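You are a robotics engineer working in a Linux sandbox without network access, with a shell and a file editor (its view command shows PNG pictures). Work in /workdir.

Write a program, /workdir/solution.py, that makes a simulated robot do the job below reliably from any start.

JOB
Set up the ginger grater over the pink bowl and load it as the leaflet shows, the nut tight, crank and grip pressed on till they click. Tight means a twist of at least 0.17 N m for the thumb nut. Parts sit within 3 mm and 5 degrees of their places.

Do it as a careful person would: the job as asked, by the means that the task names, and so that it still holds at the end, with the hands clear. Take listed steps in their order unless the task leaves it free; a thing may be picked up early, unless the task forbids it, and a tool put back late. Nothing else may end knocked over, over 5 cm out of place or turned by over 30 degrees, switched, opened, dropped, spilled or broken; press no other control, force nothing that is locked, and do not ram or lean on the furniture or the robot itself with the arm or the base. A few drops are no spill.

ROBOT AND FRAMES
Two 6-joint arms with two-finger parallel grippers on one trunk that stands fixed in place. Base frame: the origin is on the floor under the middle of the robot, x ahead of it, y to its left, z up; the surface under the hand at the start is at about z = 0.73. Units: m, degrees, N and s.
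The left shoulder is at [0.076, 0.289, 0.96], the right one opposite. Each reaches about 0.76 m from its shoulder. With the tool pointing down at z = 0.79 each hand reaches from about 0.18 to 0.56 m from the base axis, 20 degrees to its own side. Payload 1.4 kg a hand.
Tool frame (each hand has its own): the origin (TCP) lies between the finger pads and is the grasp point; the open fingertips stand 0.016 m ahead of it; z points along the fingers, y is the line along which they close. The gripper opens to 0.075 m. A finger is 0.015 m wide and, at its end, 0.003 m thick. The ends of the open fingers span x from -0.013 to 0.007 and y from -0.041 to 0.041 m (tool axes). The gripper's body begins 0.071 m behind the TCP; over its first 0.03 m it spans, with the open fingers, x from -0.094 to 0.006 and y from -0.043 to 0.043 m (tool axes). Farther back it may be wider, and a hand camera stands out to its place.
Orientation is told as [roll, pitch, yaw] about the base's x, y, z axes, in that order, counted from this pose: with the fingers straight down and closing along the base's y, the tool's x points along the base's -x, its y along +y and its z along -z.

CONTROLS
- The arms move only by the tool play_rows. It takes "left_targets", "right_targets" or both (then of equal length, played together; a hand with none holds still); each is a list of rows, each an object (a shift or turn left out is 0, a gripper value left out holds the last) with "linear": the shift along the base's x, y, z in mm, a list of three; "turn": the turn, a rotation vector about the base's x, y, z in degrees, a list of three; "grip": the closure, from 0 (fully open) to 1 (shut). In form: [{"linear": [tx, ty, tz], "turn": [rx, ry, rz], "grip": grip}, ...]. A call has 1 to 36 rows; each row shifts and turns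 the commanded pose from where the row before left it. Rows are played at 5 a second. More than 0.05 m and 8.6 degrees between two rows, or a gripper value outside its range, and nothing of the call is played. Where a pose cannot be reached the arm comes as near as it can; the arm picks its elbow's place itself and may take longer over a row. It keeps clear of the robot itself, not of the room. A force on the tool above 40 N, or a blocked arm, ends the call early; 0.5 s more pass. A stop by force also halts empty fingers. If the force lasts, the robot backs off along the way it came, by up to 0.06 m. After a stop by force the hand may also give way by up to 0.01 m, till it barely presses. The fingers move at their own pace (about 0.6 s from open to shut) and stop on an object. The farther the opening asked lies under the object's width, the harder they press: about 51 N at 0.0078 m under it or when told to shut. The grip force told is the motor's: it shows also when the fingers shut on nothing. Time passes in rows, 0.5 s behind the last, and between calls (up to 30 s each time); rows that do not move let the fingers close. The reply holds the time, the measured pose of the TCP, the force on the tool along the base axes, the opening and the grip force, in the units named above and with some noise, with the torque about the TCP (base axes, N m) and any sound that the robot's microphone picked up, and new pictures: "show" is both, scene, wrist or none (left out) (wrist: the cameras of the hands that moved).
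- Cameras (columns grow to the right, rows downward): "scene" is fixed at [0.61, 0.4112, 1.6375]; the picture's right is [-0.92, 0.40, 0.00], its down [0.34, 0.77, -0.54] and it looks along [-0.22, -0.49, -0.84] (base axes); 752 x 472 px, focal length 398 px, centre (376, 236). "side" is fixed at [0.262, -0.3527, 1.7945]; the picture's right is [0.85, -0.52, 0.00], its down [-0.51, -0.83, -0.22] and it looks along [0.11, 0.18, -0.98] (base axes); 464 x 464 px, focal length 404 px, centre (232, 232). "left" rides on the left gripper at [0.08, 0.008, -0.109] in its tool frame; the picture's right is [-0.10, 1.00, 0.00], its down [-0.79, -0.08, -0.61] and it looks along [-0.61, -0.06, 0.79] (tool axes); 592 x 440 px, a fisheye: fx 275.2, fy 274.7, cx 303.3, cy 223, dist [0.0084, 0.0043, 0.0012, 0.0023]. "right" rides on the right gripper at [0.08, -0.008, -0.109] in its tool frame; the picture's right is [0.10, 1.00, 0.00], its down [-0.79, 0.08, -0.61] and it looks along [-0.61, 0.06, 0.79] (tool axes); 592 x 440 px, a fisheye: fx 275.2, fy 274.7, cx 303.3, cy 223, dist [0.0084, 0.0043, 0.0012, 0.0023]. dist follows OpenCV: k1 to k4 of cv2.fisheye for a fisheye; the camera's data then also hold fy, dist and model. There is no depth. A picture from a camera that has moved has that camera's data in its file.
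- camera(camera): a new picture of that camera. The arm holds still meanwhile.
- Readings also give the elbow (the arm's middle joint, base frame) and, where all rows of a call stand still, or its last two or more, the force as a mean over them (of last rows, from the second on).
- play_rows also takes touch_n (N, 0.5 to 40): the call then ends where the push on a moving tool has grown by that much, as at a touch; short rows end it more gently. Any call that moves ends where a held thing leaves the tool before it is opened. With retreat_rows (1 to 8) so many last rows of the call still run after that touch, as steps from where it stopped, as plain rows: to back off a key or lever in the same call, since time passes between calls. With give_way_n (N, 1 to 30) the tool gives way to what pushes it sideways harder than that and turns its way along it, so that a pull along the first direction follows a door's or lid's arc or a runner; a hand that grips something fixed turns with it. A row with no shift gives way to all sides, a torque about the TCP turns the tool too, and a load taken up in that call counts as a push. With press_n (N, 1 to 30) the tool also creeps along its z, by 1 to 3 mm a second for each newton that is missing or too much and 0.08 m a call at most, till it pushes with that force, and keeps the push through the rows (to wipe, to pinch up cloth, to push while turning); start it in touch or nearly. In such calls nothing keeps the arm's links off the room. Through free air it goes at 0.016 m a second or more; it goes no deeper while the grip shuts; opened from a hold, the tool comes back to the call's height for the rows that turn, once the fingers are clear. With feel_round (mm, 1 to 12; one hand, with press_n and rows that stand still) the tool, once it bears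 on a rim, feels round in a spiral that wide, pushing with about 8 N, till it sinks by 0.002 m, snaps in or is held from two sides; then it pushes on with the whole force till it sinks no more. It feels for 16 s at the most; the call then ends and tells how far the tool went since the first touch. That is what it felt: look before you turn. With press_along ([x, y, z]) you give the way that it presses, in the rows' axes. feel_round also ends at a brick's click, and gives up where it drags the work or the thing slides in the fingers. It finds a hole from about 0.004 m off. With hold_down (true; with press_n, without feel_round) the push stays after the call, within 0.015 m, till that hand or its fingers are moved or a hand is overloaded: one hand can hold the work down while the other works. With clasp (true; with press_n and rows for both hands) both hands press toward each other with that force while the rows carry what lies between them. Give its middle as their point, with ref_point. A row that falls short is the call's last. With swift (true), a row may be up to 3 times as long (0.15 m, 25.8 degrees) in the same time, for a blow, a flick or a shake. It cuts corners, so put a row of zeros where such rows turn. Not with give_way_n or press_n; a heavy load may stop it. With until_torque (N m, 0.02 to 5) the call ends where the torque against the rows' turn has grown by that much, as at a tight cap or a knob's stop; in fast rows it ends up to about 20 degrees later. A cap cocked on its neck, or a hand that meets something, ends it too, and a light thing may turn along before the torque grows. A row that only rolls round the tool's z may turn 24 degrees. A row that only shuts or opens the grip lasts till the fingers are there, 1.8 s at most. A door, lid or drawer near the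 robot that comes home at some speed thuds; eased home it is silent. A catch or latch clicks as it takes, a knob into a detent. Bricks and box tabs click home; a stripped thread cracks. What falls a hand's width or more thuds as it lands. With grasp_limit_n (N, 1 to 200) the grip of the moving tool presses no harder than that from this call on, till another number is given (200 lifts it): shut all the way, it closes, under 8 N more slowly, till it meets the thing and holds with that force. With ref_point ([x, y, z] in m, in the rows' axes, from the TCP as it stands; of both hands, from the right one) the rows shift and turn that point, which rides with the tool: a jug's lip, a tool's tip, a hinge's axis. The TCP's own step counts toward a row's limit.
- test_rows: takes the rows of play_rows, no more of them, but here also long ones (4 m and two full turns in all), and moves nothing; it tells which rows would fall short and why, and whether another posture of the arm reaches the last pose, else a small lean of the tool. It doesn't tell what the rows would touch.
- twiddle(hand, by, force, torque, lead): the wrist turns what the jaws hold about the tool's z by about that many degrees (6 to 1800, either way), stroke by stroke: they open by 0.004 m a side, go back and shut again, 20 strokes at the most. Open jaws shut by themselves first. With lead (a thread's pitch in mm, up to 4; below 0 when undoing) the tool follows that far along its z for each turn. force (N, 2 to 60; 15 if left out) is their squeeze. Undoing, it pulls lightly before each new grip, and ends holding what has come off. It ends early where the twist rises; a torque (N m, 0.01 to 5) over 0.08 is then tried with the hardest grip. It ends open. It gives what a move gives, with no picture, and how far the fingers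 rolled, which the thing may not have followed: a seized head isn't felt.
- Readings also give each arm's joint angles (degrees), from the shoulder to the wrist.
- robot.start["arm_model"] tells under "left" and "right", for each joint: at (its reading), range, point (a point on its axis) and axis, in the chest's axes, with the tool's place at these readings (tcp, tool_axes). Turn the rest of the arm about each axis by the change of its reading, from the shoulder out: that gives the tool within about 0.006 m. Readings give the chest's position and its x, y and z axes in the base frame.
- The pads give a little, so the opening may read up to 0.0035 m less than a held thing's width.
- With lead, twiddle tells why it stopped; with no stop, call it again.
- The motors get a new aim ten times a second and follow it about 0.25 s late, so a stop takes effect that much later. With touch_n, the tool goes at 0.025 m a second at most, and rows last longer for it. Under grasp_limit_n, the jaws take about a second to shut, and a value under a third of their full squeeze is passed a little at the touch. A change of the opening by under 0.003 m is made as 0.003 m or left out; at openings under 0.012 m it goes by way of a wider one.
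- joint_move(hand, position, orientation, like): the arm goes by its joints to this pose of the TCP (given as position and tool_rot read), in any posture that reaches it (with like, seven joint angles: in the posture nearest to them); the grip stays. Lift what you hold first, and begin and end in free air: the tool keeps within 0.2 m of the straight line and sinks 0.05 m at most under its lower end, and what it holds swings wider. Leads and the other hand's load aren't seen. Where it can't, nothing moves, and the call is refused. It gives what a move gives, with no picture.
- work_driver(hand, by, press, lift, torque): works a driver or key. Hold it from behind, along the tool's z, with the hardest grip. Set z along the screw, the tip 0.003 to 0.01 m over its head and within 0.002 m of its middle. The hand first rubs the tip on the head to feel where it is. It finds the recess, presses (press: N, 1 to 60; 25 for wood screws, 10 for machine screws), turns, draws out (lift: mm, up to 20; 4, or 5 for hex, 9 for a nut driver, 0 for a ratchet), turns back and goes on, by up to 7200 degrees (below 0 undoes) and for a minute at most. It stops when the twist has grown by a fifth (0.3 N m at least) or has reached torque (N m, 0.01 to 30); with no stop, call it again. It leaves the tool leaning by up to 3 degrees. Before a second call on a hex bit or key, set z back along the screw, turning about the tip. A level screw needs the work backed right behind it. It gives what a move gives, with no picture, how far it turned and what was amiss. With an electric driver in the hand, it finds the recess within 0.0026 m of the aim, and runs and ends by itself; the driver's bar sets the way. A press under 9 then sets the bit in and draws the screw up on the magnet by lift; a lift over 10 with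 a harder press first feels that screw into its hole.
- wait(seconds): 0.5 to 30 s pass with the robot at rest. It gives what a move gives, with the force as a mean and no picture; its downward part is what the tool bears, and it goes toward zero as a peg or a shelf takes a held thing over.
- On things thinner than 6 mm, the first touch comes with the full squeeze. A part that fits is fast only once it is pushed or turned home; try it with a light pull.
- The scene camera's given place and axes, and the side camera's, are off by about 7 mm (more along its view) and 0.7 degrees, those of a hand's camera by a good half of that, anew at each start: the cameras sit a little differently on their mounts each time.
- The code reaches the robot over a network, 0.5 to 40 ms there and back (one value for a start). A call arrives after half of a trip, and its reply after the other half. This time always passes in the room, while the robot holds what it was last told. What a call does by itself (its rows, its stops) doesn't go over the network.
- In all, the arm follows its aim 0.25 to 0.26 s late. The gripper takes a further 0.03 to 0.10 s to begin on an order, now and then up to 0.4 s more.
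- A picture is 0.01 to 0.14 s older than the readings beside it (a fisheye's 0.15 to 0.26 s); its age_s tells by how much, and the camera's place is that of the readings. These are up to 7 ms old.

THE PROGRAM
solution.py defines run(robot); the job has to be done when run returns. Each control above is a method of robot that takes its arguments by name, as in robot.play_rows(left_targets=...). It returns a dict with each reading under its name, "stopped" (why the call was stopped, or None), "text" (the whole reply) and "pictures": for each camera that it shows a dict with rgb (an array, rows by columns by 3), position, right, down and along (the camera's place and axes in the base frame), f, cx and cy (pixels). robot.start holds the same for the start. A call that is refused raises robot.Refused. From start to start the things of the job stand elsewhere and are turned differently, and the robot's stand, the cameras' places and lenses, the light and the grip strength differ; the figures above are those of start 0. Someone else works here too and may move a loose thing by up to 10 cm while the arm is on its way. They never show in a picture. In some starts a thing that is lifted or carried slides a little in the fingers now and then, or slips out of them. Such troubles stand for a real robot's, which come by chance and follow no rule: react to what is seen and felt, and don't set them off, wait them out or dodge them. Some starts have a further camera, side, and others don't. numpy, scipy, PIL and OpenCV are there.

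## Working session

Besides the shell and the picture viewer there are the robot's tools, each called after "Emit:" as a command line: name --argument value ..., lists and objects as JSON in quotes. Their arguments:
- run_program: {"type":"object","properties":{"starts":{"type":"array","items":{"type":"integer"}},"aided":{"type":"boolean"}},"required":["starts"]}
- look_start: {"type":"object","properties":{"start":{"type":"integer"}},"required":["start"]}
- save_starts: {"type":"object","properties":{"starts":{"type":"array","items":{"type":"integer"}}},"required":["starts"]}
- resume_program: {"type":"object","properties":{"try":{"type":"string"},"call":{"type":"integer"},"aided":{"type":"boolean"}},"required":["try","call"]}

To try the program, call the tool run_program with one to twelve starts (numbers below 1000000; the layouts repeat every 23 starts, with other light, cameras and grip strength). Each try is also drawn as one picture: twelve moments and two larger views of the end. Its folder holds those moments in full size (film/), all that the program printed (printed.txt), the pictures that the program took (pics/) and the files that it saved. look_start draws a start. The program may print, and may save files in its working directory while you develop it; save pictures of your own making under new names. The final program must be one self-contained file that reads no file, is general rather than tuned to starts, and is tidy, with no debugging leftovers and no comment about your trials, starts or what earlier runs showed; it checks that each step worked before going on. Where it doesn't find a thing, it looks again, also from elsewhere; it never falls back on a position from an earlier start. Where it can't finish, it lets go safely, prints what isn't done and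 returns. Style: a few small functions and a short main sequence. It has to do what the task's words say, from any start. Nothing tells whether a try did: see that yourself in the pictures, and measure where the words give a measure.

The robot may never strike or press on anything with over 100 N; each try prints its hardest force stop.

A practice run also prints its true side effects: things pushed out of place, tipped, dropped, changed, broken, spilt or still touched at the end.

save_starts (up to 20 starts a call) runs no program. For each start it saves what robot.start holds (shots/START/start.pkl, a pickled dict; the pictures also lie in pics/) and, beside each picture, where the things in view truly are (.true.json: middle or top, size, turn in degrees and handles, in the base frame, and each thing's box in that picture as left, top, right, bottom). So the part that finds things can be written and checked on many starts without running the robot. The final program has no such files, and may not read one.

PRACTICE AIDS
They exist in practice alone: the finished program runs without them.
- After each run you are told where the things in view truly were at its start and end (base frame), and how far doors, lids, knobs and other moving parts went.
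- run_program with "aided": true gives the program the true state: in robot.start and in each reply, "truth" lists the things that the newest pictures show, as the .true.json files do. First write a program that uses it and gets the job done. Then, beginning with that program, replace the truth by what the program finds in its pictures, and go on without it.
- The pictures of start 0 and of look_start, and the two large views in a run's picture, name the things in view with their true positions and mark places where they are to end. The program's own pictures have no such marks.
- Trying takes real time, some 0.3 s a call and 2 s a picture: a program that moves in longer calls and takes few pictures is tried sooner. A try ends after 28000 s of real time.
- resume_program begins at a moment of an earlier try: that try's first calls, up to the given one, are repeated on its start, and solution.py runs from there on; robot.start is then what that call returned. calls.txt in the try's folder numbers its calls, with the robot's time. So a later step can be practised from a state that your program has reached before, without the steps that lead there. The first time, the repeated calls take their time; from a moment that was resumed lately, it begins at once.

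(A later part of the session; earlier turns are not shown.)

View /workdir/v/a.png

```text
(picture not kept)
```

```bash
cd /workdir/dev && cat > gather.py <<'EOF'
from e_arm import *
from functools import lru_cache
pics=lru_cache(None)(pics)
@lru_cache(None)
def mnt(run,h):
    st=glob.glob(f'/workdir/runs/{run}')[0].split('start')[1]; s=pickle.load(open(f'/workdir/shots/{st}/start.pkl','rb'))
    return mount([dict(s['pictures'][h],cam=h,read=s)],h)
def cam(run,i):
    p=pics(run)[i]; h=p['cam']; v=View(p); Mo=mnt(run,h); v.pose=toolpose(p['read'],h)@Mo
    v.blockers=[(F,inv(Mo)@q) for q in two(p['read'][h+'_width']*1000)]; return p,v
def table_view(run,i,name,tp=tpose):
    p,v=cam(run,i); ts=[t for t in p['truth'] if name in t['name']]
    return v,min((inv(v.pose)@tp(t) for t in ts),key=lambda g:norm(g[:2,3]-[0,-40])),[]
def held_view(run,i,iat,name,tp=tpose):
    p,v=cam(run,i); a=pics(run)[iat]; h=a['cam']; rel=inv(toolpose(a['read'],h))@tp(tru(a,name))
    g=inv(v.pose)@toolpose(p['read'],h)@rel
    return v,g,[] if p['cam']==h else [(F,inv(rel)@q) for q in two(p['read'][h+'_width']*1000)]
def start(S,items,tries=12,sr=5,search=40):
    V=[];Q=[]; rng=np.random.default_rng(0)
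    for v,g,bl in items:
        c=shift(*S.middle)
        f=max((fit(v,[(S,EYE)],shift(z=rng.normal(0,8)*(k>0))@g@c@from_step(np.r_[0,0,0,rng.normal(0,sr,3)*(k>0)])@inv(c),[20]*3+[8]*3,search=search,reaches=(8,5,3,2)) for k in range(tries)),key=lambda f:f.support)
        V.append(v);Q.append(f.pose)
    return V,Q
def measure(fn,items,fixed=(),show=None,w=3,n=480,tries=12,**kw):
    D=defaults(fn); V,Q=start(fn(**D),items,tries,**kw)
    D,Q=bundle(fn,D,V,Q,[k for k in D if k not in fixed]); S=fn(**D)
    sheet([overlay(V[i],[([(S,EYE)],Q[i])],n=n,gamma=.55,text=str(i)) for i in (show or range(len(V)))],w)
    return D,V,Q
X=turn('y',90)
EOF
cat > d_hous.py <<'EOF'
from gather import *
def housing(L=39.5,az=52,R=30,r=26,hr=7,ew=5,cx0=-35.6,cx1=35.6,cw=21,top=97,wall=2.6,ledge=84,lx=29,ly=15,sx0=-7,sx1=28,sw=17,ch=12,so=10.3):
    A=shift(z=az)@X; sm=(sx0+sx1)/2; cm=(cx0+cx1)/2
    return Shape([lathe([(-L,R),(L,R)],A),box((cx0,cx1),(-cw,cw),(az+15,top)),box((sx0,sx1),(-sw,sw),(0,27))],
      [lathe([(-L,r),(L-ew,r)],A),lathe([(L-ew,hr),(L,hr)],A),box((cx0+wall,cx1-wall),(wall-cw,cw-wall),(ledge,top)),box((cm-lx,cm+lx),(-ly,ly),(az,ledge)),
       wedge(((sm-ch,sm+ch),(-ch,ch),0),((sm-so,sm+so),(-so,so),2)),box((sm-so,sm+so),(-so,so),(2,18))])
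if __name__=='__main__':
    it=[held_view('011*',i,9,'housing') for i in range(10,17)]+[table_view('011*',i,'housing') for i in (8,9)]+[table_view('004*',i,'housing') for i in range(9,13)]
    measure(housing,it,['top','R'],show=[0,1,2,3,5,6,8,9,11])
EOF
time python d_hous.py
```

```text
Traceback (most recent call last):
  File "/workdir/dev/d_hous.py", line 9, in <module>
    measure(housing,it,['top','R'],show=[0,1,2,3,5,6,8,9,11])
    ~~~~~~~^^^^^^^^^^^^^^^^^^^^^^^^^^^^^^^^^^^^^^^^^^^^^^^^^^
  File "/workdir/dev/gather.py", line 27, in measure
    D,Q=bundle(fn,D,V,Q,[k for k in D if k not in fixed]); S=fn(**D)
        ~~~~~~^^^^^^^^^^^^^^^^^^^^^^^^^^^^^^^^^^^^^^^^^^^
  File "/workdir/dev/dims.py", line 21, in bundle
    off,st=edges_across(v,px,nr,reach)
           ~~~~~~~~~~~~^^^^^^^^^^^^^^^
  File "/tmp/_lib.py", line 261, in edges_across
    profile = sum(sample(view.tones, spots + s * aside) for s in (-1.5, -0.5, 0.5, 1.5)) / 4
              ~~~^^^^^^^^^^^^^^^^^^^^^^^^^^^^^^^^^^^^^^^^^^^^^^^^^^^^^^^^^^^^^^^^^^^^^^^
  File "/tmp/_lib.py", line 261, in <genexpr>
    profile = sum(sample(view.tones, spots + s * aside) for s in (-1.5, -0.5, 0.5, 1.5)) / 4
                  ~~~~~~^^^^^^^^^^^^^^^^^^^^^^^^^^^^^^^
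  File "/tmp/_lib.py", line 230, in sample
    return cv2.remap(image, pixels[..., 0], pixels[..., 1], cv2.INTER_LINEAR, borderMode=cv2.BORDER_REPLICATE)
           ~~~~~~~~~^^^^^^^^^^^^^^^^^^^^^^^^^^^^^^^^^^^^^^^^^^^^^^^^^^^^^^^^^^^^^^^^^^^^^^^^^^^^^^^^^^^^^^^^^^
cv2.error: OpenCV(4.12.0) /io/opencv/modules/imgproc/src/imgwarp.cpp:1703: error: (-215:Assertion failed) !_map1.empty() in function 'remap'


real	0m11.126s
user	0m19.917s
sys	0m0.194s
```

View /workdir/v/a.png

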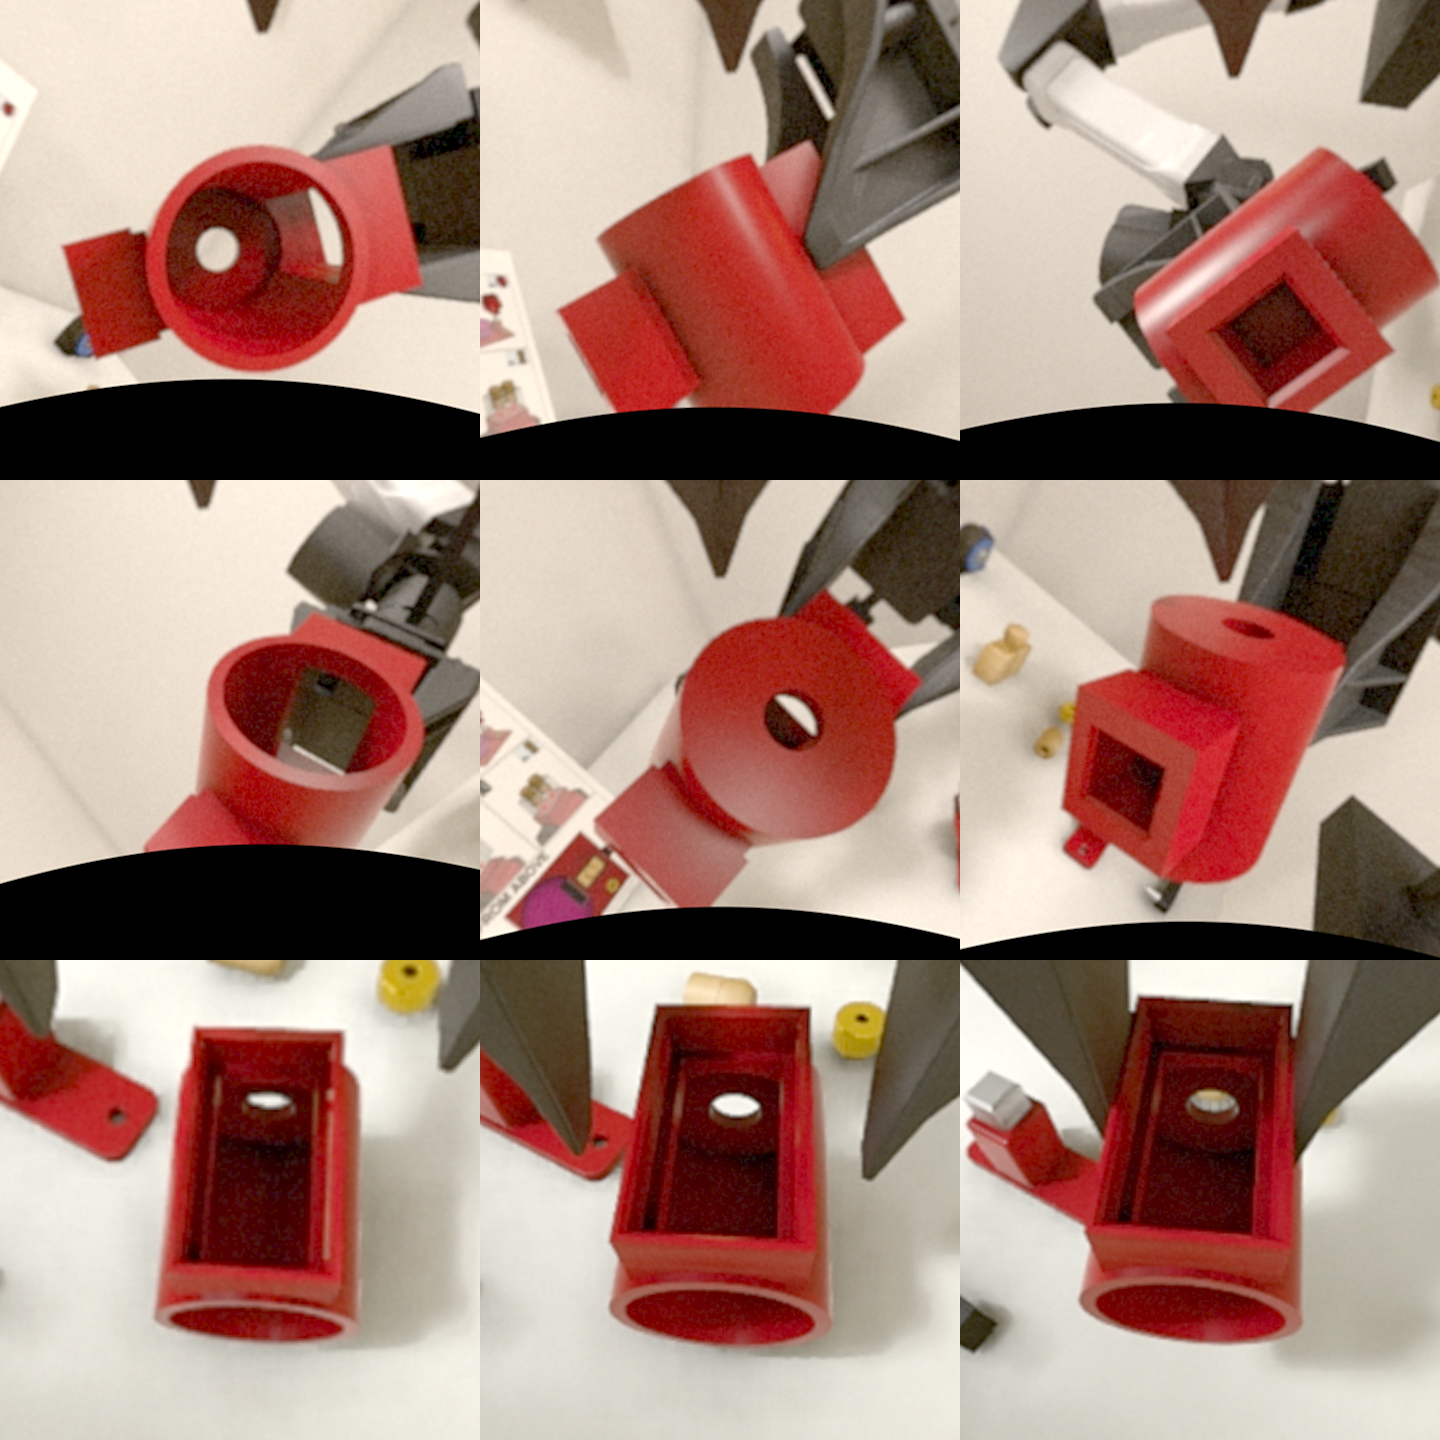

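```bash
cd /workdir/dev && sed -i 's/        V.append(v);Q.append(f.pose)/        if f.support>10: V.append(v);Q.append(f.pose)\n        else: print("dropped a view")/' gather.py && sed -i 's/show=\[0,1,2,3,5,6,8,9,11\]/show=[0,1,2,3,5,6,8,-2,-1],n=420/' d_hous.py && time python d_hous.py
```

```text
dropped a view
dropped a view
L=39.33, az=52.35, r=25.76, hr=8.59, ew=5.47, cx0=-37.05, cx1=34.04, cw=20.93, wall=3.08, ledge=83.55, lx=28.81, ly=14.59, sx0=-7.70, sx1=30.01, sw=17.36, ch=11.15, so=10.15
sd [0.0708 0.0727 0.0406 0.0736 0.1567 0.0892 0.0983 0.0405 0.0437 0.0988 0.0984 0.0548 0.2527 0.2416 0.0696 0.1087 0.07  ]
scores [0.7657 0.7798 0.4905 0.3534 0.5041 0.7767 0.6289 0.772  0.784  0.7492 0.7395]
real	0m25.922s
user	0m31.686s
sys	0m0.247s
```

View /workdir/v/a.png

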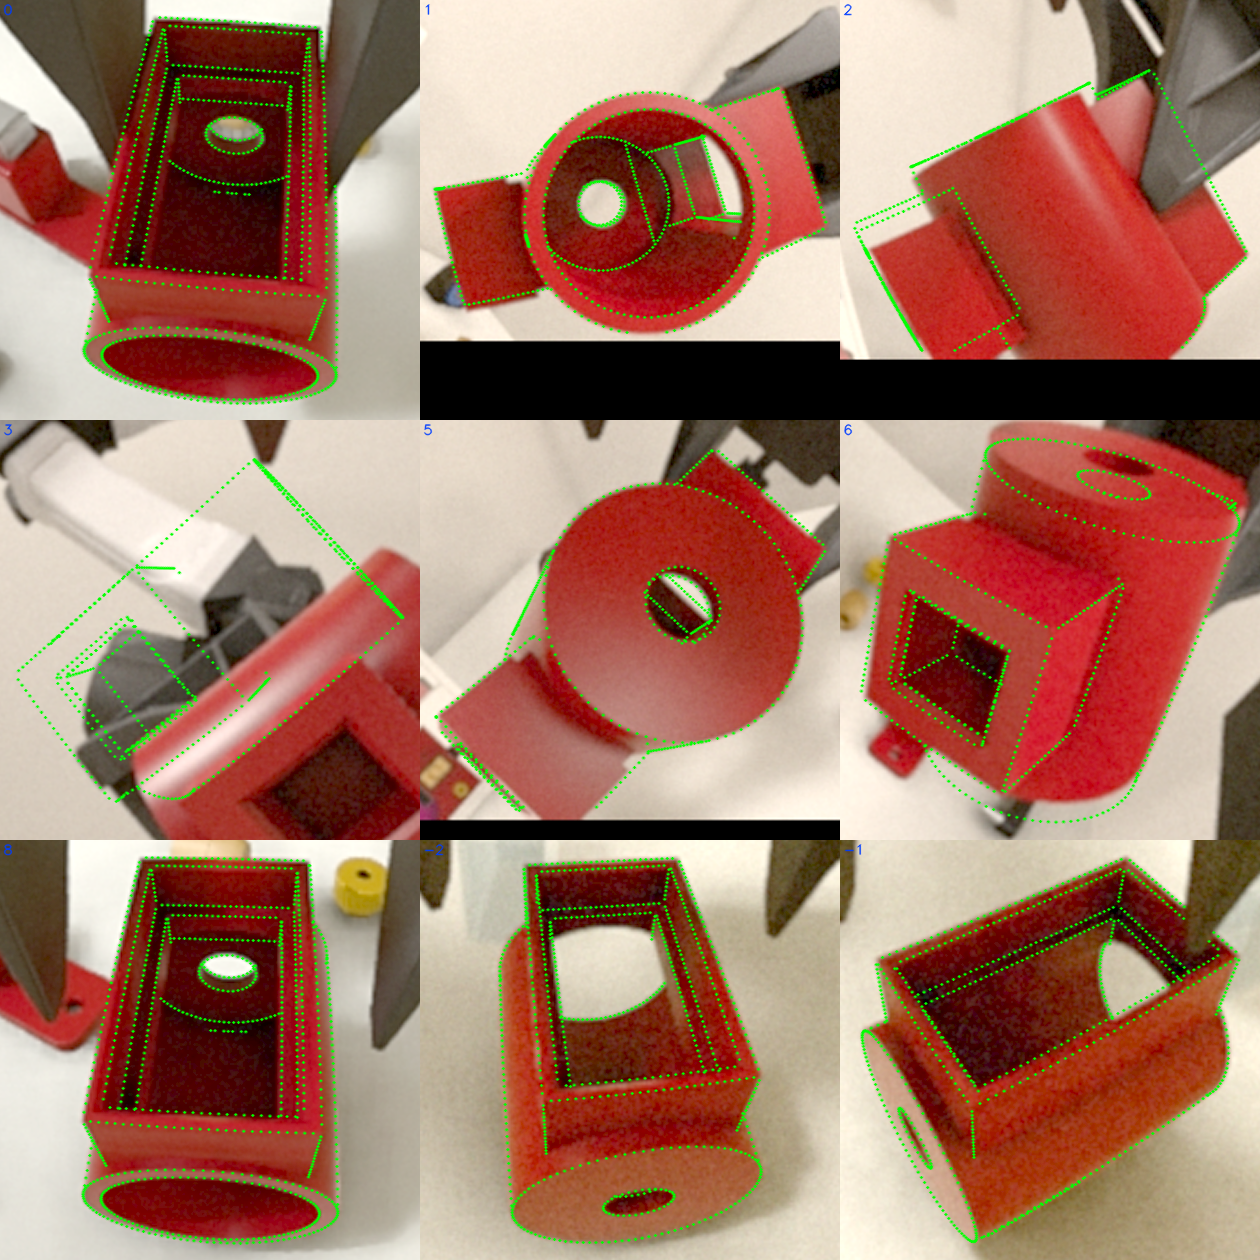

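```bash
cd /workdir/dev && sed -i 's/hr=7,ew=5,cx0=-35.6,cx1=35.6/hr=8,ew=5,cx0=-37,cx1=34/; s/sx0=-7,sx1=28/sx0=-14,sx1=23/; s/wall=2.6/wall=3/; s/(0,27))/(0,21))/; s/show=\[0,1,2,3,5,6,8,-2,-1\],n=420/show=[2,3,4,5,6],n=300,w=5,search=80/' d_hous.py && python d_hous.py && cp ../v/a.png ../v/b.png && python - <<'EOF'
from gather import *
ims=[]
for run,ii,c,s in [('007*',range(11,16),(0,0,20),130),('007*',range(19,24),(0,0,5),140),('011*',range(21,26),(0,0,20),100)]:
  for i in ii:
    p,v=cam(run,i); h='left' if p['cam']=='right' else 'right'
    ims.append(crop(v,at(inv(v.pose)@toolpose(p['read'],h),c),s,n=300))
sheet(ims,5); cv2.imwrite('../v/a.png',np.vstack([cv2.imread('../v/b.png'),cv2.imread('../v/a.png')]))
EOF
```

```text
dropped a view
dropped a view
L=39.30, az=52.34, r=25.76, hr=8.49, ew=5.28, cx0=-37.00, cx1=34.06, cw=20.92, wall=3.08, ledge=83.59, lx=28.77, ly=14.58, sx0=-14.46, sx1=25.75, sw=17.54, ch=11.96, so=10.41
sd [0.0669 0.0642 0.0412 0.0671 0.1565 0.0869 0.0865 0.0387 0.0436 0.103  0.0993 0.0549 0.1623 0.1232 0.0468 0.0769 0.0521]
scores [0.7832 0.7668 0.8803 0.654  0.4567 0.7412 0.851  0.7744 0.8052 0.7508 0.7393]
```

View /workdir/v/a.png

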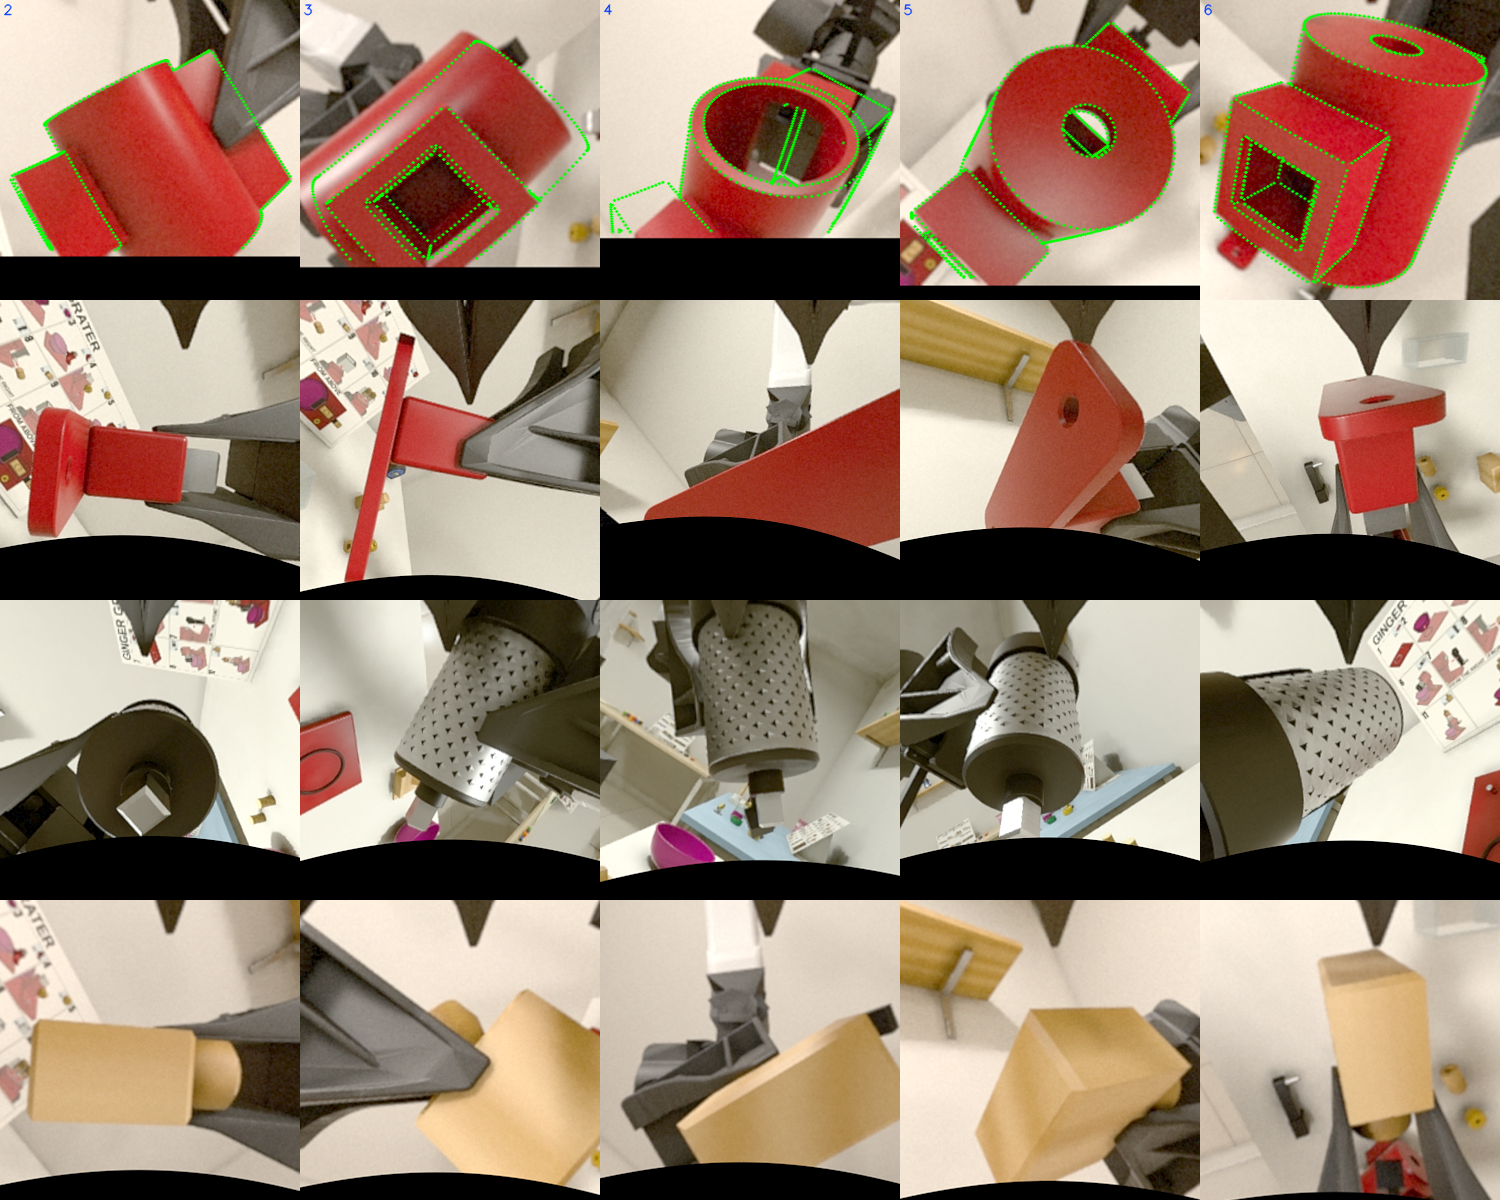

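```bash
cd /workdir/dev && cat > d_more.py <<'EOF'
from gather import *
def column(fw=18,fl=53,ft=8,fc=6,h1=41,h2=-41,r1=4.4,r2=3.5,py=11,px=16,pw=15,ph=52,f=1.5,tx=10,ty=10,top=70,c=1.5):
    return Shape([slab((-fw,fw),(-fl,fl),(0,ft),fc),box((-px,px),(py-pw,py+pw),(ft,ph),f),box((-tx,tx),(py-ty,py+ty),(ph,top-c)),wedge(((-tx,tx),(py-ty,py+ty),top-c),((c-tx,tx-c),(py-ty+c,py+ty-c),top))],
      [lathe([(0,r1),(ft,r1)],shift(y=h1)),lathe([(0,r2),(ft,r2)],shift(y=h2))])
def drum(R=28.5,ri=24,c=-38.5,r=25,e0=31,e1=34.5,j=8,j1=44.5,s=5.5,L=58.5,ch=1.2):
    return Shape([lathe([(-L,R),(c,R)]),lathe([(c,r),(e1,r)]),lathe([(e1,j),(j1,j)]),box((-s,s),(-s,s),(j1,L-ch)),wedge(((-s,s),(-s,s),L-ch),((ch-s,s-ch),(ch-s,s-ch),L))],[lathe([(-L,ri),(e0,ri)],creases=(0,))],[ring(shift(z=e0),r)])
def pusher(a=28,b=13.4,h=50,c=1.5,f=1,kr=10,k0=57,nr=6,top=69,kc=1.5):
    return Shape([box((-a,a),(-b,b),(c,h),f),wedge(((c-a,a-c),(c-b,b-c),0),((-a,a),(-b,b),c)),lathe([(h,nr),(k0,nr)]),lathe([(k0,kr),(top-kc,kr),(top,kr-kc)],creases=(0,2))])
lying=lambda t:shift(*np.array(t['centre'])*1000)@turn('z',t['yaw'])@turn('y',-90)
if __name__=='__main__':
    out=[]
    it=[held_view('007*',i,9,'column') for i in (10,11,12,14,15)]+[table_view('007*',i,'column') for i in (8,9)]+[table_view('005*',i,'column') for i in (3,4)]+[table_view('004*',i,'column') for i in range(5,9)]
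    measure(column,it,['top','fl'],show=[0,1,2,3,-1],n=300,w=5,search=60); out.append(cv2.imread('../v/a.png'))
    print(tru(pics('007*')[17],'grating'))
    it=[held_view('007*',i,17,'grating',lying) for i in (18,19,20,21,22)]+[table_view('007*',i,'grating',lying) for i in (16,17,24,25,26)]+[table_view('005*',i,'grating',lying) for i in (38,39)]
    measure(drum,it,['L','R'],show=[0,1,3,4,7],n=300,w=5,search=60); out.append(cv2.imread('../v/a.png'))
    it=[held_view('011*',i,19,'pusher') for i in (20,21,22,24,25,26)]+[table_view('011*',i,'pusher') for i in (18,19)]+[table_view('004*',i,'pusher') for i in range(29,33)]
    measure(pusher,it,['top','a'],show=[0,1,2,6,-1],n=300,w=5,search=60); out.append(cv2.imread('../v/a.png'))
    cv2.imwrite('../v/a.png',np.vstack(out))
EOF
time python d_more.py
```

```text
fw=17.99, ft=6.07, fc=8.00, h1=41.22, h2=-41.22, r1=4.70, r2=3.63, py=11.07, px=15.90, pw=14.79, ph=51.83, f=2.64, tx=10.12, ty=10.14, c=2.10
sd [0.0392 0.0498 0.0971 0.1846 0.1229 0.117  0.0748 0.1134 0.0452 0.0547 0.0676 0.146  0.0317 0.0342 0.03  ]
scores [0.9401 0.5358 0.8026 0.3709 0.4875 0.8923 0.972  0.9034 0.8763 0.8539 0.8822 0.8927 0.7967]
{'name': 'grating drum', 'centre': [0.304, 0.282, 0.764], 'size': [0.057, 0.057, 0.117], 'yaw': 76.0, 'tilt': 91, 'foot_top_z': [0.734, 0.793]}
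ri=24.00, c=-37.51, r=25.44, e0=32.24, e1=34.43, j=7.64, j1=43.91, s=5.12, ch=-0.00
sd [3.     0.102  0.0389 0.0942 0.0771 0.0551 0.1115 0.0263 0.0404]
scores [0.6727 0.8356 0.6788 0.4643 0.4394 0.7134 0.6922 0.4659 0.5016 0.4654 0.7415 0.6302]
b=13.65, h=49.14, c=1.93, f=-0.00, kr=10.91, k0=57.22, nr=3.95, kc=1.30
sd [0.0286 0.0965 0.0409 0.0085 0.084  0.177  0.2347 0.1146]
scores [0.6942 0.8578 0.6302 0.6801 0.2846 0.4217 0.7849 0.5942 0.6515 0.722  0.691  0.7793]
real	0m44.710s
user	1m1.648s
sys	0m0.459s
```

View /workdir/v/a.png

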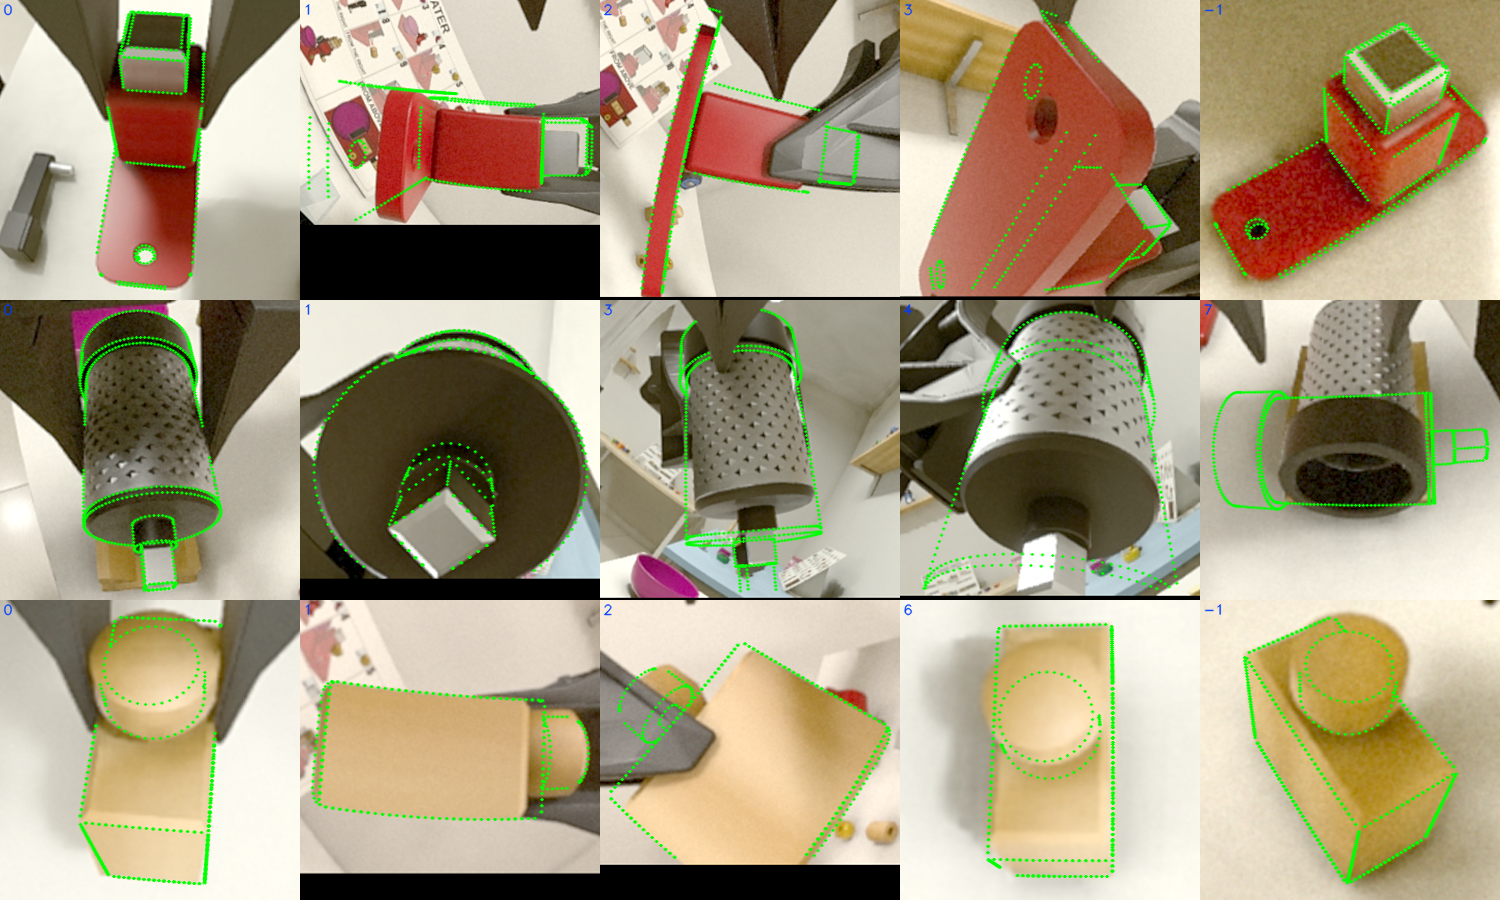

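```bash
cd /workdir/dev && python - <<'EOF'
from gather import *
ims=[]
for run,ii,c,s in [('005*',(9,12),(0,0,5),55),('005*',(17,18,19,20,21),(0,0,5),110),('005*',(25,26,28,29),(0,0,5),60),('005*',(33,35,36),(0,0,20),110)]:
  for i in ii:
    p,v=cam(run,i); h='left' if p['cam']=='right' else 'right'
    ims.append(crop(v,at(inv(v.pose)@toolpose(p['read'],h),c),s,n=300))
for run,i,n,s in [('004*',29,'pusher',100),('011*',0,'pusher',140),('007*',24,'cradle',150),('007*',27,'bowl',170),('007*',30,'ginger',60),('004*',26,'hopper',110)]:
    p,v=cam(run,i); c=min((at(inv(v.pose),np.array(t['centre'])*1000) for t in p['truth'] if n in t['name']),key=lambda c:norm(c[:2]-[0,-40]))
    ims.append(crop(v,c,s,n=300))
sheet(ims,5)
EOF
```

```text
(no output)
```

View /workdir/v/a.png

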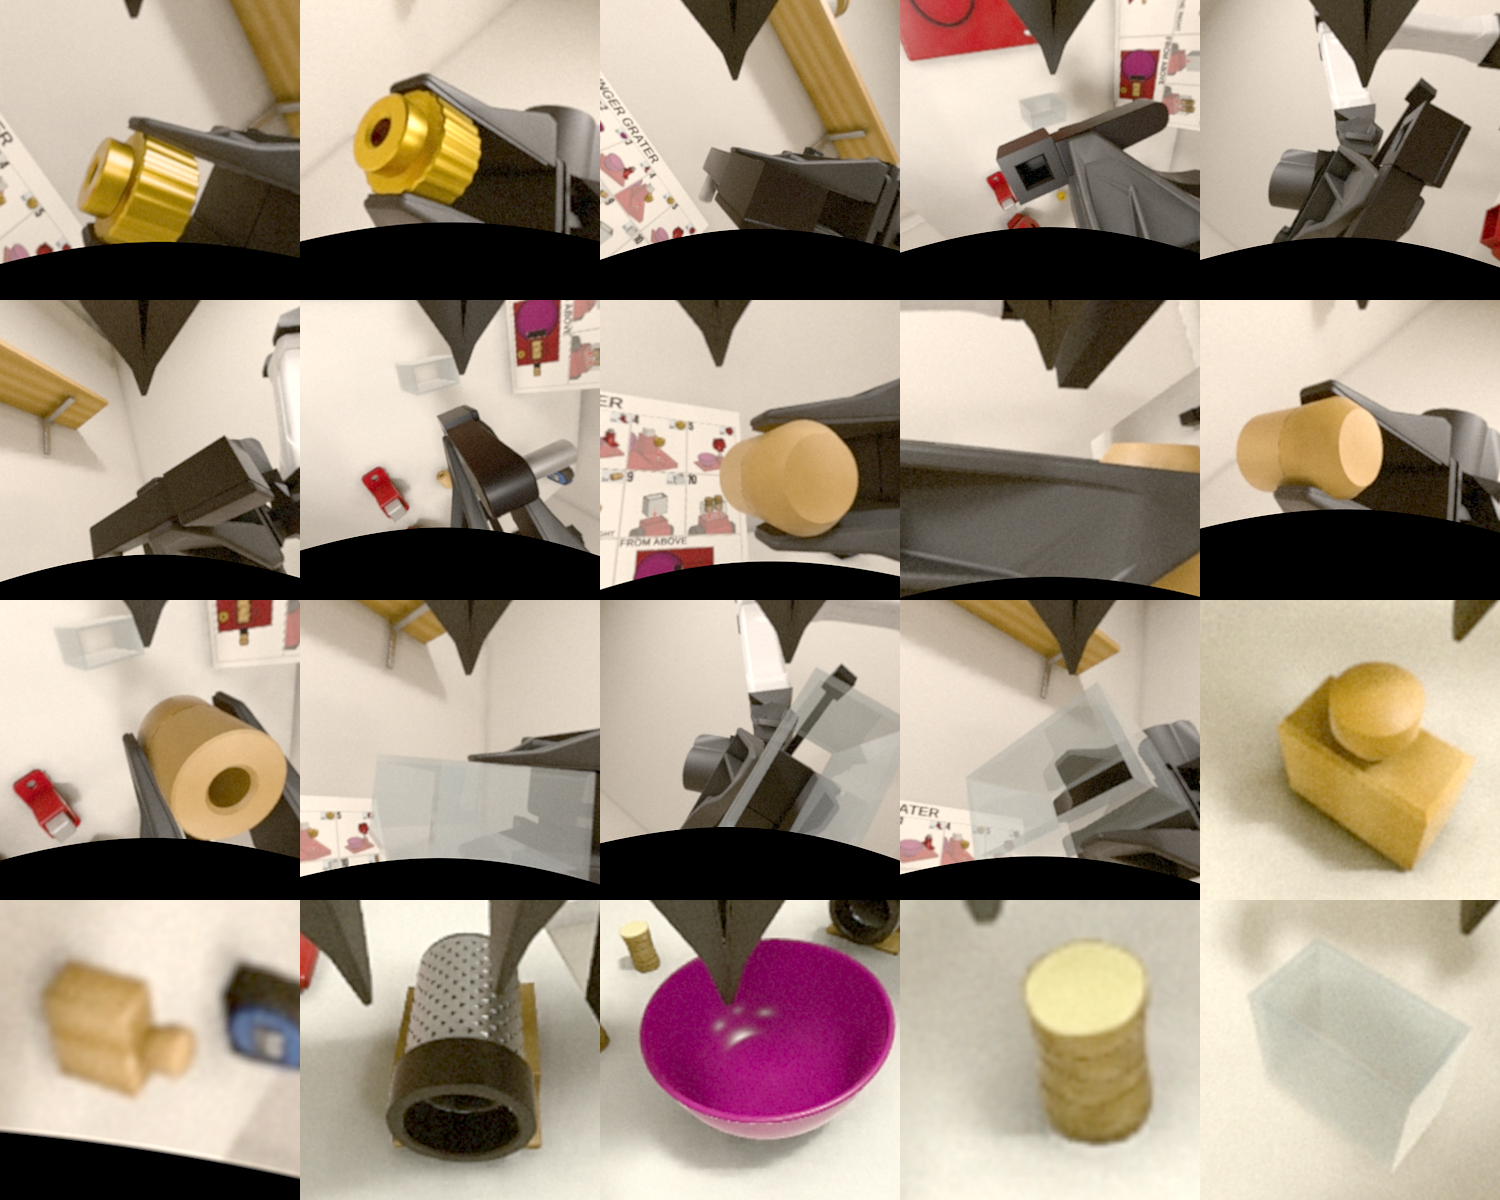

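```bash
cd /workdir/dev && python - <<'EOF'
s=open('gather.py').read()
s=s[:s.index('def start(')]+'''def start(S,items,tries=12,sr=5,search=40,alts=(EYE,)):
    V=[];Q=[];sc=[]; rng=np.random.default_rng(0)
    for v,g,bl in items:
        c=shift(*S.middle)
        f=max((fit(v,[(S,EYE)],shift(z=rng.normal(0,8)*(k>0))@g@c@a@from_step(np.r_[0,0,0,rng.normal(0,sr,3)*(k>0)])@inv(c),[20]*3+[8]*3,search=search,reaches=(8,5,3,2)) for k in range(tries) for a in alts),key=lambda f:f.support*f.score)
        V.append(v);Q.append(f.pose);sc.append(f.score*(f.support>8))
    return V,Q,np.array(sc)
def measure(fn,items,fixed=(),n=300,tries=12,keep=.6,rounds=1,**kw):
    D=defaults(fn)
    for r in range(rounds):
        V,Q,sc=start(fn(**D),items,tries,**kw); ok=np.flatnonzero(sc>keep); print(fn.__name__,sc.round(2))
        V=[V[i] for i in ok]; D,Q=bundle(fn,D,V,[Q[i] for i in ok],[k for k in D if k not in fixed],verbose=r==rounds-1); S=fn(**D)
    return np.hstack([overlay(V[i],[([(S,EYE)],Q[i])],n=n,gamma=.55,text=str(ok[i])) for i in np.linspace(0,len(V)-1,5).round().astype(int)])
X=turn('y',90)
'''
open('gather.py','w').write(s)
EOF
cat > d_more2.py <<'EOF'
from gather import *
def drum(R=28.5,ri=22.5,c=-37.5,r=25.2,e0=32,e1=34.5,j=7.7,j1=44,s=5.3,L=58.5):
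    return Shape([lathe([(-L,R),(c,R)]),lathe([(c,r),(e1,r)]),lathe([(e1,j),(j1,j)]),box((-s,s),(-s,s),(j1,L))],[lathe([(-L,ri),(e0,ri)],creases=(0,))],[ring(shift(z=e0),r)])
def pusher(a=28,b=13.4,h=47,c=2,kr=13,k0=56,k1=64,nr=8,top=69,kt=8):
    return Shape([box((-a,a),(-b,b),(c,h-c)),wedge(((c-a,a-c),(c-b,b-c),0),((-a,a),(-b,b),c)),wedge(((-a,a),(-b,b),h-c),((c-a,a-c),(c-b,b-c),h)),lathe([(h,nr),(k0,kr),(k1,kr),(top,kt)],creases=(1,2))])
def nut(b=7.5,h=6.5,R=12,top=19,r=3):
    return Shape([lathe([(0,b),(h,b)]),lathe([(h,R),(top,R)])],[lathe([(0,r),(top,r)])])
def crank(hw=12,hh=17,a0=2,a1=15.5,aw=9,L=55,pr=4,top=30,so=5.6,ch=7):
    return Shape([box((-hw,hw),(-hw,hw),(0,hh)),box((hw,L),(-aw,aw),(a0,a1)),lathe([(a0,aw),(a1,aw)],shift(L)),lathe([(a1,pr),(top,pr)],shift(L))],[wedge(((-ch,ch),(-ch,ch),0),((-so,so),(-so,so),1.5)),box((-so,so),(-so,so),(1.5,13))])
def grip(r0=11.8,h1=16,h2=26,r2=12.4,top=33,r3=9.5,hr=4.3,ch=5.8):
    return Shape([lathe([(0,r0),(h1,r0),(h2,r2),(top,r3)],creases=(0,2,3))],[lathe([(0,ch),(1.5,hr)]),lathe([(1.5,hr),(15,hr)],creases=())])
def hopper(a=32,b=17.5,top=56,w=2.5):
    S=Shape([box((-a,a),(-b,b),(0,top))],[box((w-a,a-w),(w-b,b-w),(0,top))]); return S
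def ginger(r=11.5,r0=11.5,top=36): return Shape([lathe([(0,r0),(top,r)])])
def bowl(top=59.5,R=62.5,t=1.5,r0=31,r1=41,r2=50,r3=57):
    return Shape([lathe([(0,r0),(10,r1),(22,r2),(38,r3),(top,R)],creases=(0,))],marks=[ring(shift(z=top),R,t)])
mid=lambda t:shift(*np.array(t['centre'])*1000)@turn('z',t['yaw'])
def at_mid(S,R): return lambda t:mid(t)@R@shift(*-S.middle)
out=[]
def go(name):
    if name=='drum':
        ly=at_mid(drum(),turn('y',-90)); it=[held_view('007*',i,17,'grating',ly) for i in (18,19,20,21,22)]+[table_view('007*',i,'grating',ly) for i in (16,17,24,25,26)]+[table_view('005*',i,'grating',ly) for i in (38,39)]
        return measure(drum,it,['L','R'],search=60,tries=4,alts=[turn('x',a) for a in (0,90,180,270)],keep=.55)
    if name=='pusher':
        return measure(pusher,[held_view('011*',i,19,'pusher') for i in (20,21,22,24,25,26)]+[table_view('011*',i,'pusher') for i in (18,19)]+[table_view('004*',i,'pusher') for i in range(29,33)],['top','a'],search=60,keep=.5)
    if name=='nut':
        return measure(nut,[held_view('005*',i,7,'nut') for i in (8,9,11,12,13)]+[table_view('005*',i,'nut') for i in (6,7)]+[table_view('004*',i,'nut') for i in range(13,17)],['top'],search=80)
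    if name=='crank':
        ly=at_mid(crank(),turn('x',90))
        return measure(crank,[held_view('005*',i,15,'grater crank',ly) for i in (16,18,19,20,21)]+[table_view('005*',i,'grater crank',ly) for i in (14,15)]+[table_view('004*',i,'grater crank',ly) for i in range(17,21)],['hw'],search=60,tries=5,alts=[EYE,turn('x',180),turn('y',180),turn('z',180)],keep=.5,rounds=2)
    if name=='grip':
        ly=at_mid(grip(),turn('y',90))
        return measure(grip,[held_view('005*',i,23,'grip',ly) for i in (24,25,27,28,29)]+[table_view('005*',i,'grip',ly) for i in (22,23)]+[table_view('004*',i,'grip',ly) for i in range(21,25)],['top'],search=70,tries=5,alts=[turn('x',a) for a in (0,90,180,270)])
    if name=='hopper':
        return measure(hopper,[held_view('005*',i,31,'hopper') for i in (32,33,35,36)]+[table_view('005*',i,'hopper') for i in (30,31)]+[table_view('004*',i,'hopper') for i in range(25,29)],['top'],keep=.4,search=60)
    if name=='ginger':
        return measure(ginger,[table_view('007*',i,'ginger') for i in (30,31,32)],['top'],sr=1)
    if name=='bowl':
        return measure(bowl,[table_view('007*',i,'bowl') for i in (27,28,29,30,31,24,25,26)],['top','R'],sr=2,keep=.5)
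cv2.imwrite('../v/'+sys.argv[1],np.vstack([go(n) for n in sys.argv[2:]]))
EOF
export OMP_NUM_THREADS=1 OPENBLAS_NUM_THREADS=1; (python d_more2.py b.png crank grip ginger bowl > /tmp/b.txt 2>&1 &  python d_more2.py a.png drum pusher nut hopper; wait; cat /tmp/b.txt)
```

```text
drum [0.68 0.53 0.46 0.55 0.34 0.81 0.67 0.84 0.71 0.67 0.77 0.63]
ri=22.91, c=-36.48, r=25.53, e0=30.89, e1=33.41, j=7.42, j1=44.63, s=5.03
sd [0.209  0.1146 0.0414 0.1262 0.1102 0.0743 0.1358 0.0545]
scores [0.7418 0.5604 0.8657 0.7954 0.8525 0.8237 0.7098 0.7894 0.7689]
pusher [0.81 0.56 0.62 0.83 0.41 0.38 0.81 0.79 0.81 0.81 0.83 0.77]
b=13.65, h=46.90, c=2.02, kr=12.87, k0=56.47, k1=66.79, nr=7.98, kt=8.00
sd [0.0266 0.1138 0.0257 0.0318 0.1715 0.1582 0.239  3.    ]
scores [0.9581 0.5629 0.6161 0.8827 0.8696 0.9403 0.9217 0.9449 0.9407 0.8554]
nut [0.92 0.45 0.33 0.46 0.38 1.   0.94 0.94 0.94 0.94 0.99]
b=8.27, h=6.42, R=12.10, r=2.91
sd [0.792  0.5705 0.4846 0.1585]
scores [0.8803 0.9974 0.915  0.9207 0.9473 0.958  0.9726]
hopper [0.8  0.33 0.41 0.28 0.78 0.79 0.65 0.67 0.6  0.72]
a=32.06, b=17.58, w=3.18
sd [0.155  0.0762 0.0448]
scores [0.8613 0.3929 0.8599 0.8777 0.6271 0.6669 0.7136 0.7949]
crank [0.67 0.43 0.51 0.32 0.45 0.74 0.73 0.72 0.74 0.66 0.67]
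crank [0.75 0.32 0.36 0.32 0.5  0.82 0.69 0.72 0.77 0.64 0.75]
hh=18.02, a0=3.80, a1=17.55, aw=8.74, L=56.18, pr=4.43, top=33.12, so=5.21, ch=9.18
sd [0.1531 0.1516 0.1739 0.1598 0.6097 0.1744 0.5508 0.3617 2.524 ]
scores [0.7858 0.4818 0.8817 0.6519 0.7654 0.7607 0.6444 0.7915]
grip [0.87 0.4  0.34 0.37 0.37 0.82 0.78 0.73 0.16 0.26 0.31]
r0=11.90, h1=16.40, h2=26.77, r2=12.77, r3=9.12, hr=4.13, ch=5.77
sd [0.1608 2.5586 0.2668 0.1936 0.1971 1.5935 0.8968]
scores [0.8729 0.8595 0.7706 0.6999]
ginger [0.93 0.95 0.91]
r=11.21, r0=11.70
sd [0.3933 0.3071]
scores [0.9349 0.9748 0.8916]
bowl [0.92 0.85 0.98 0.84 1.   0.   0.84 0.5 ]
t=0.00, r0=29.86, r1=41.84, r2=52.24, r3=55.69
sd [0.0162 1.7429 0.8053 0.4987 0.2843]
scores [0.9986 0.9974 0.989  0.8649 1.     0.9561]
```

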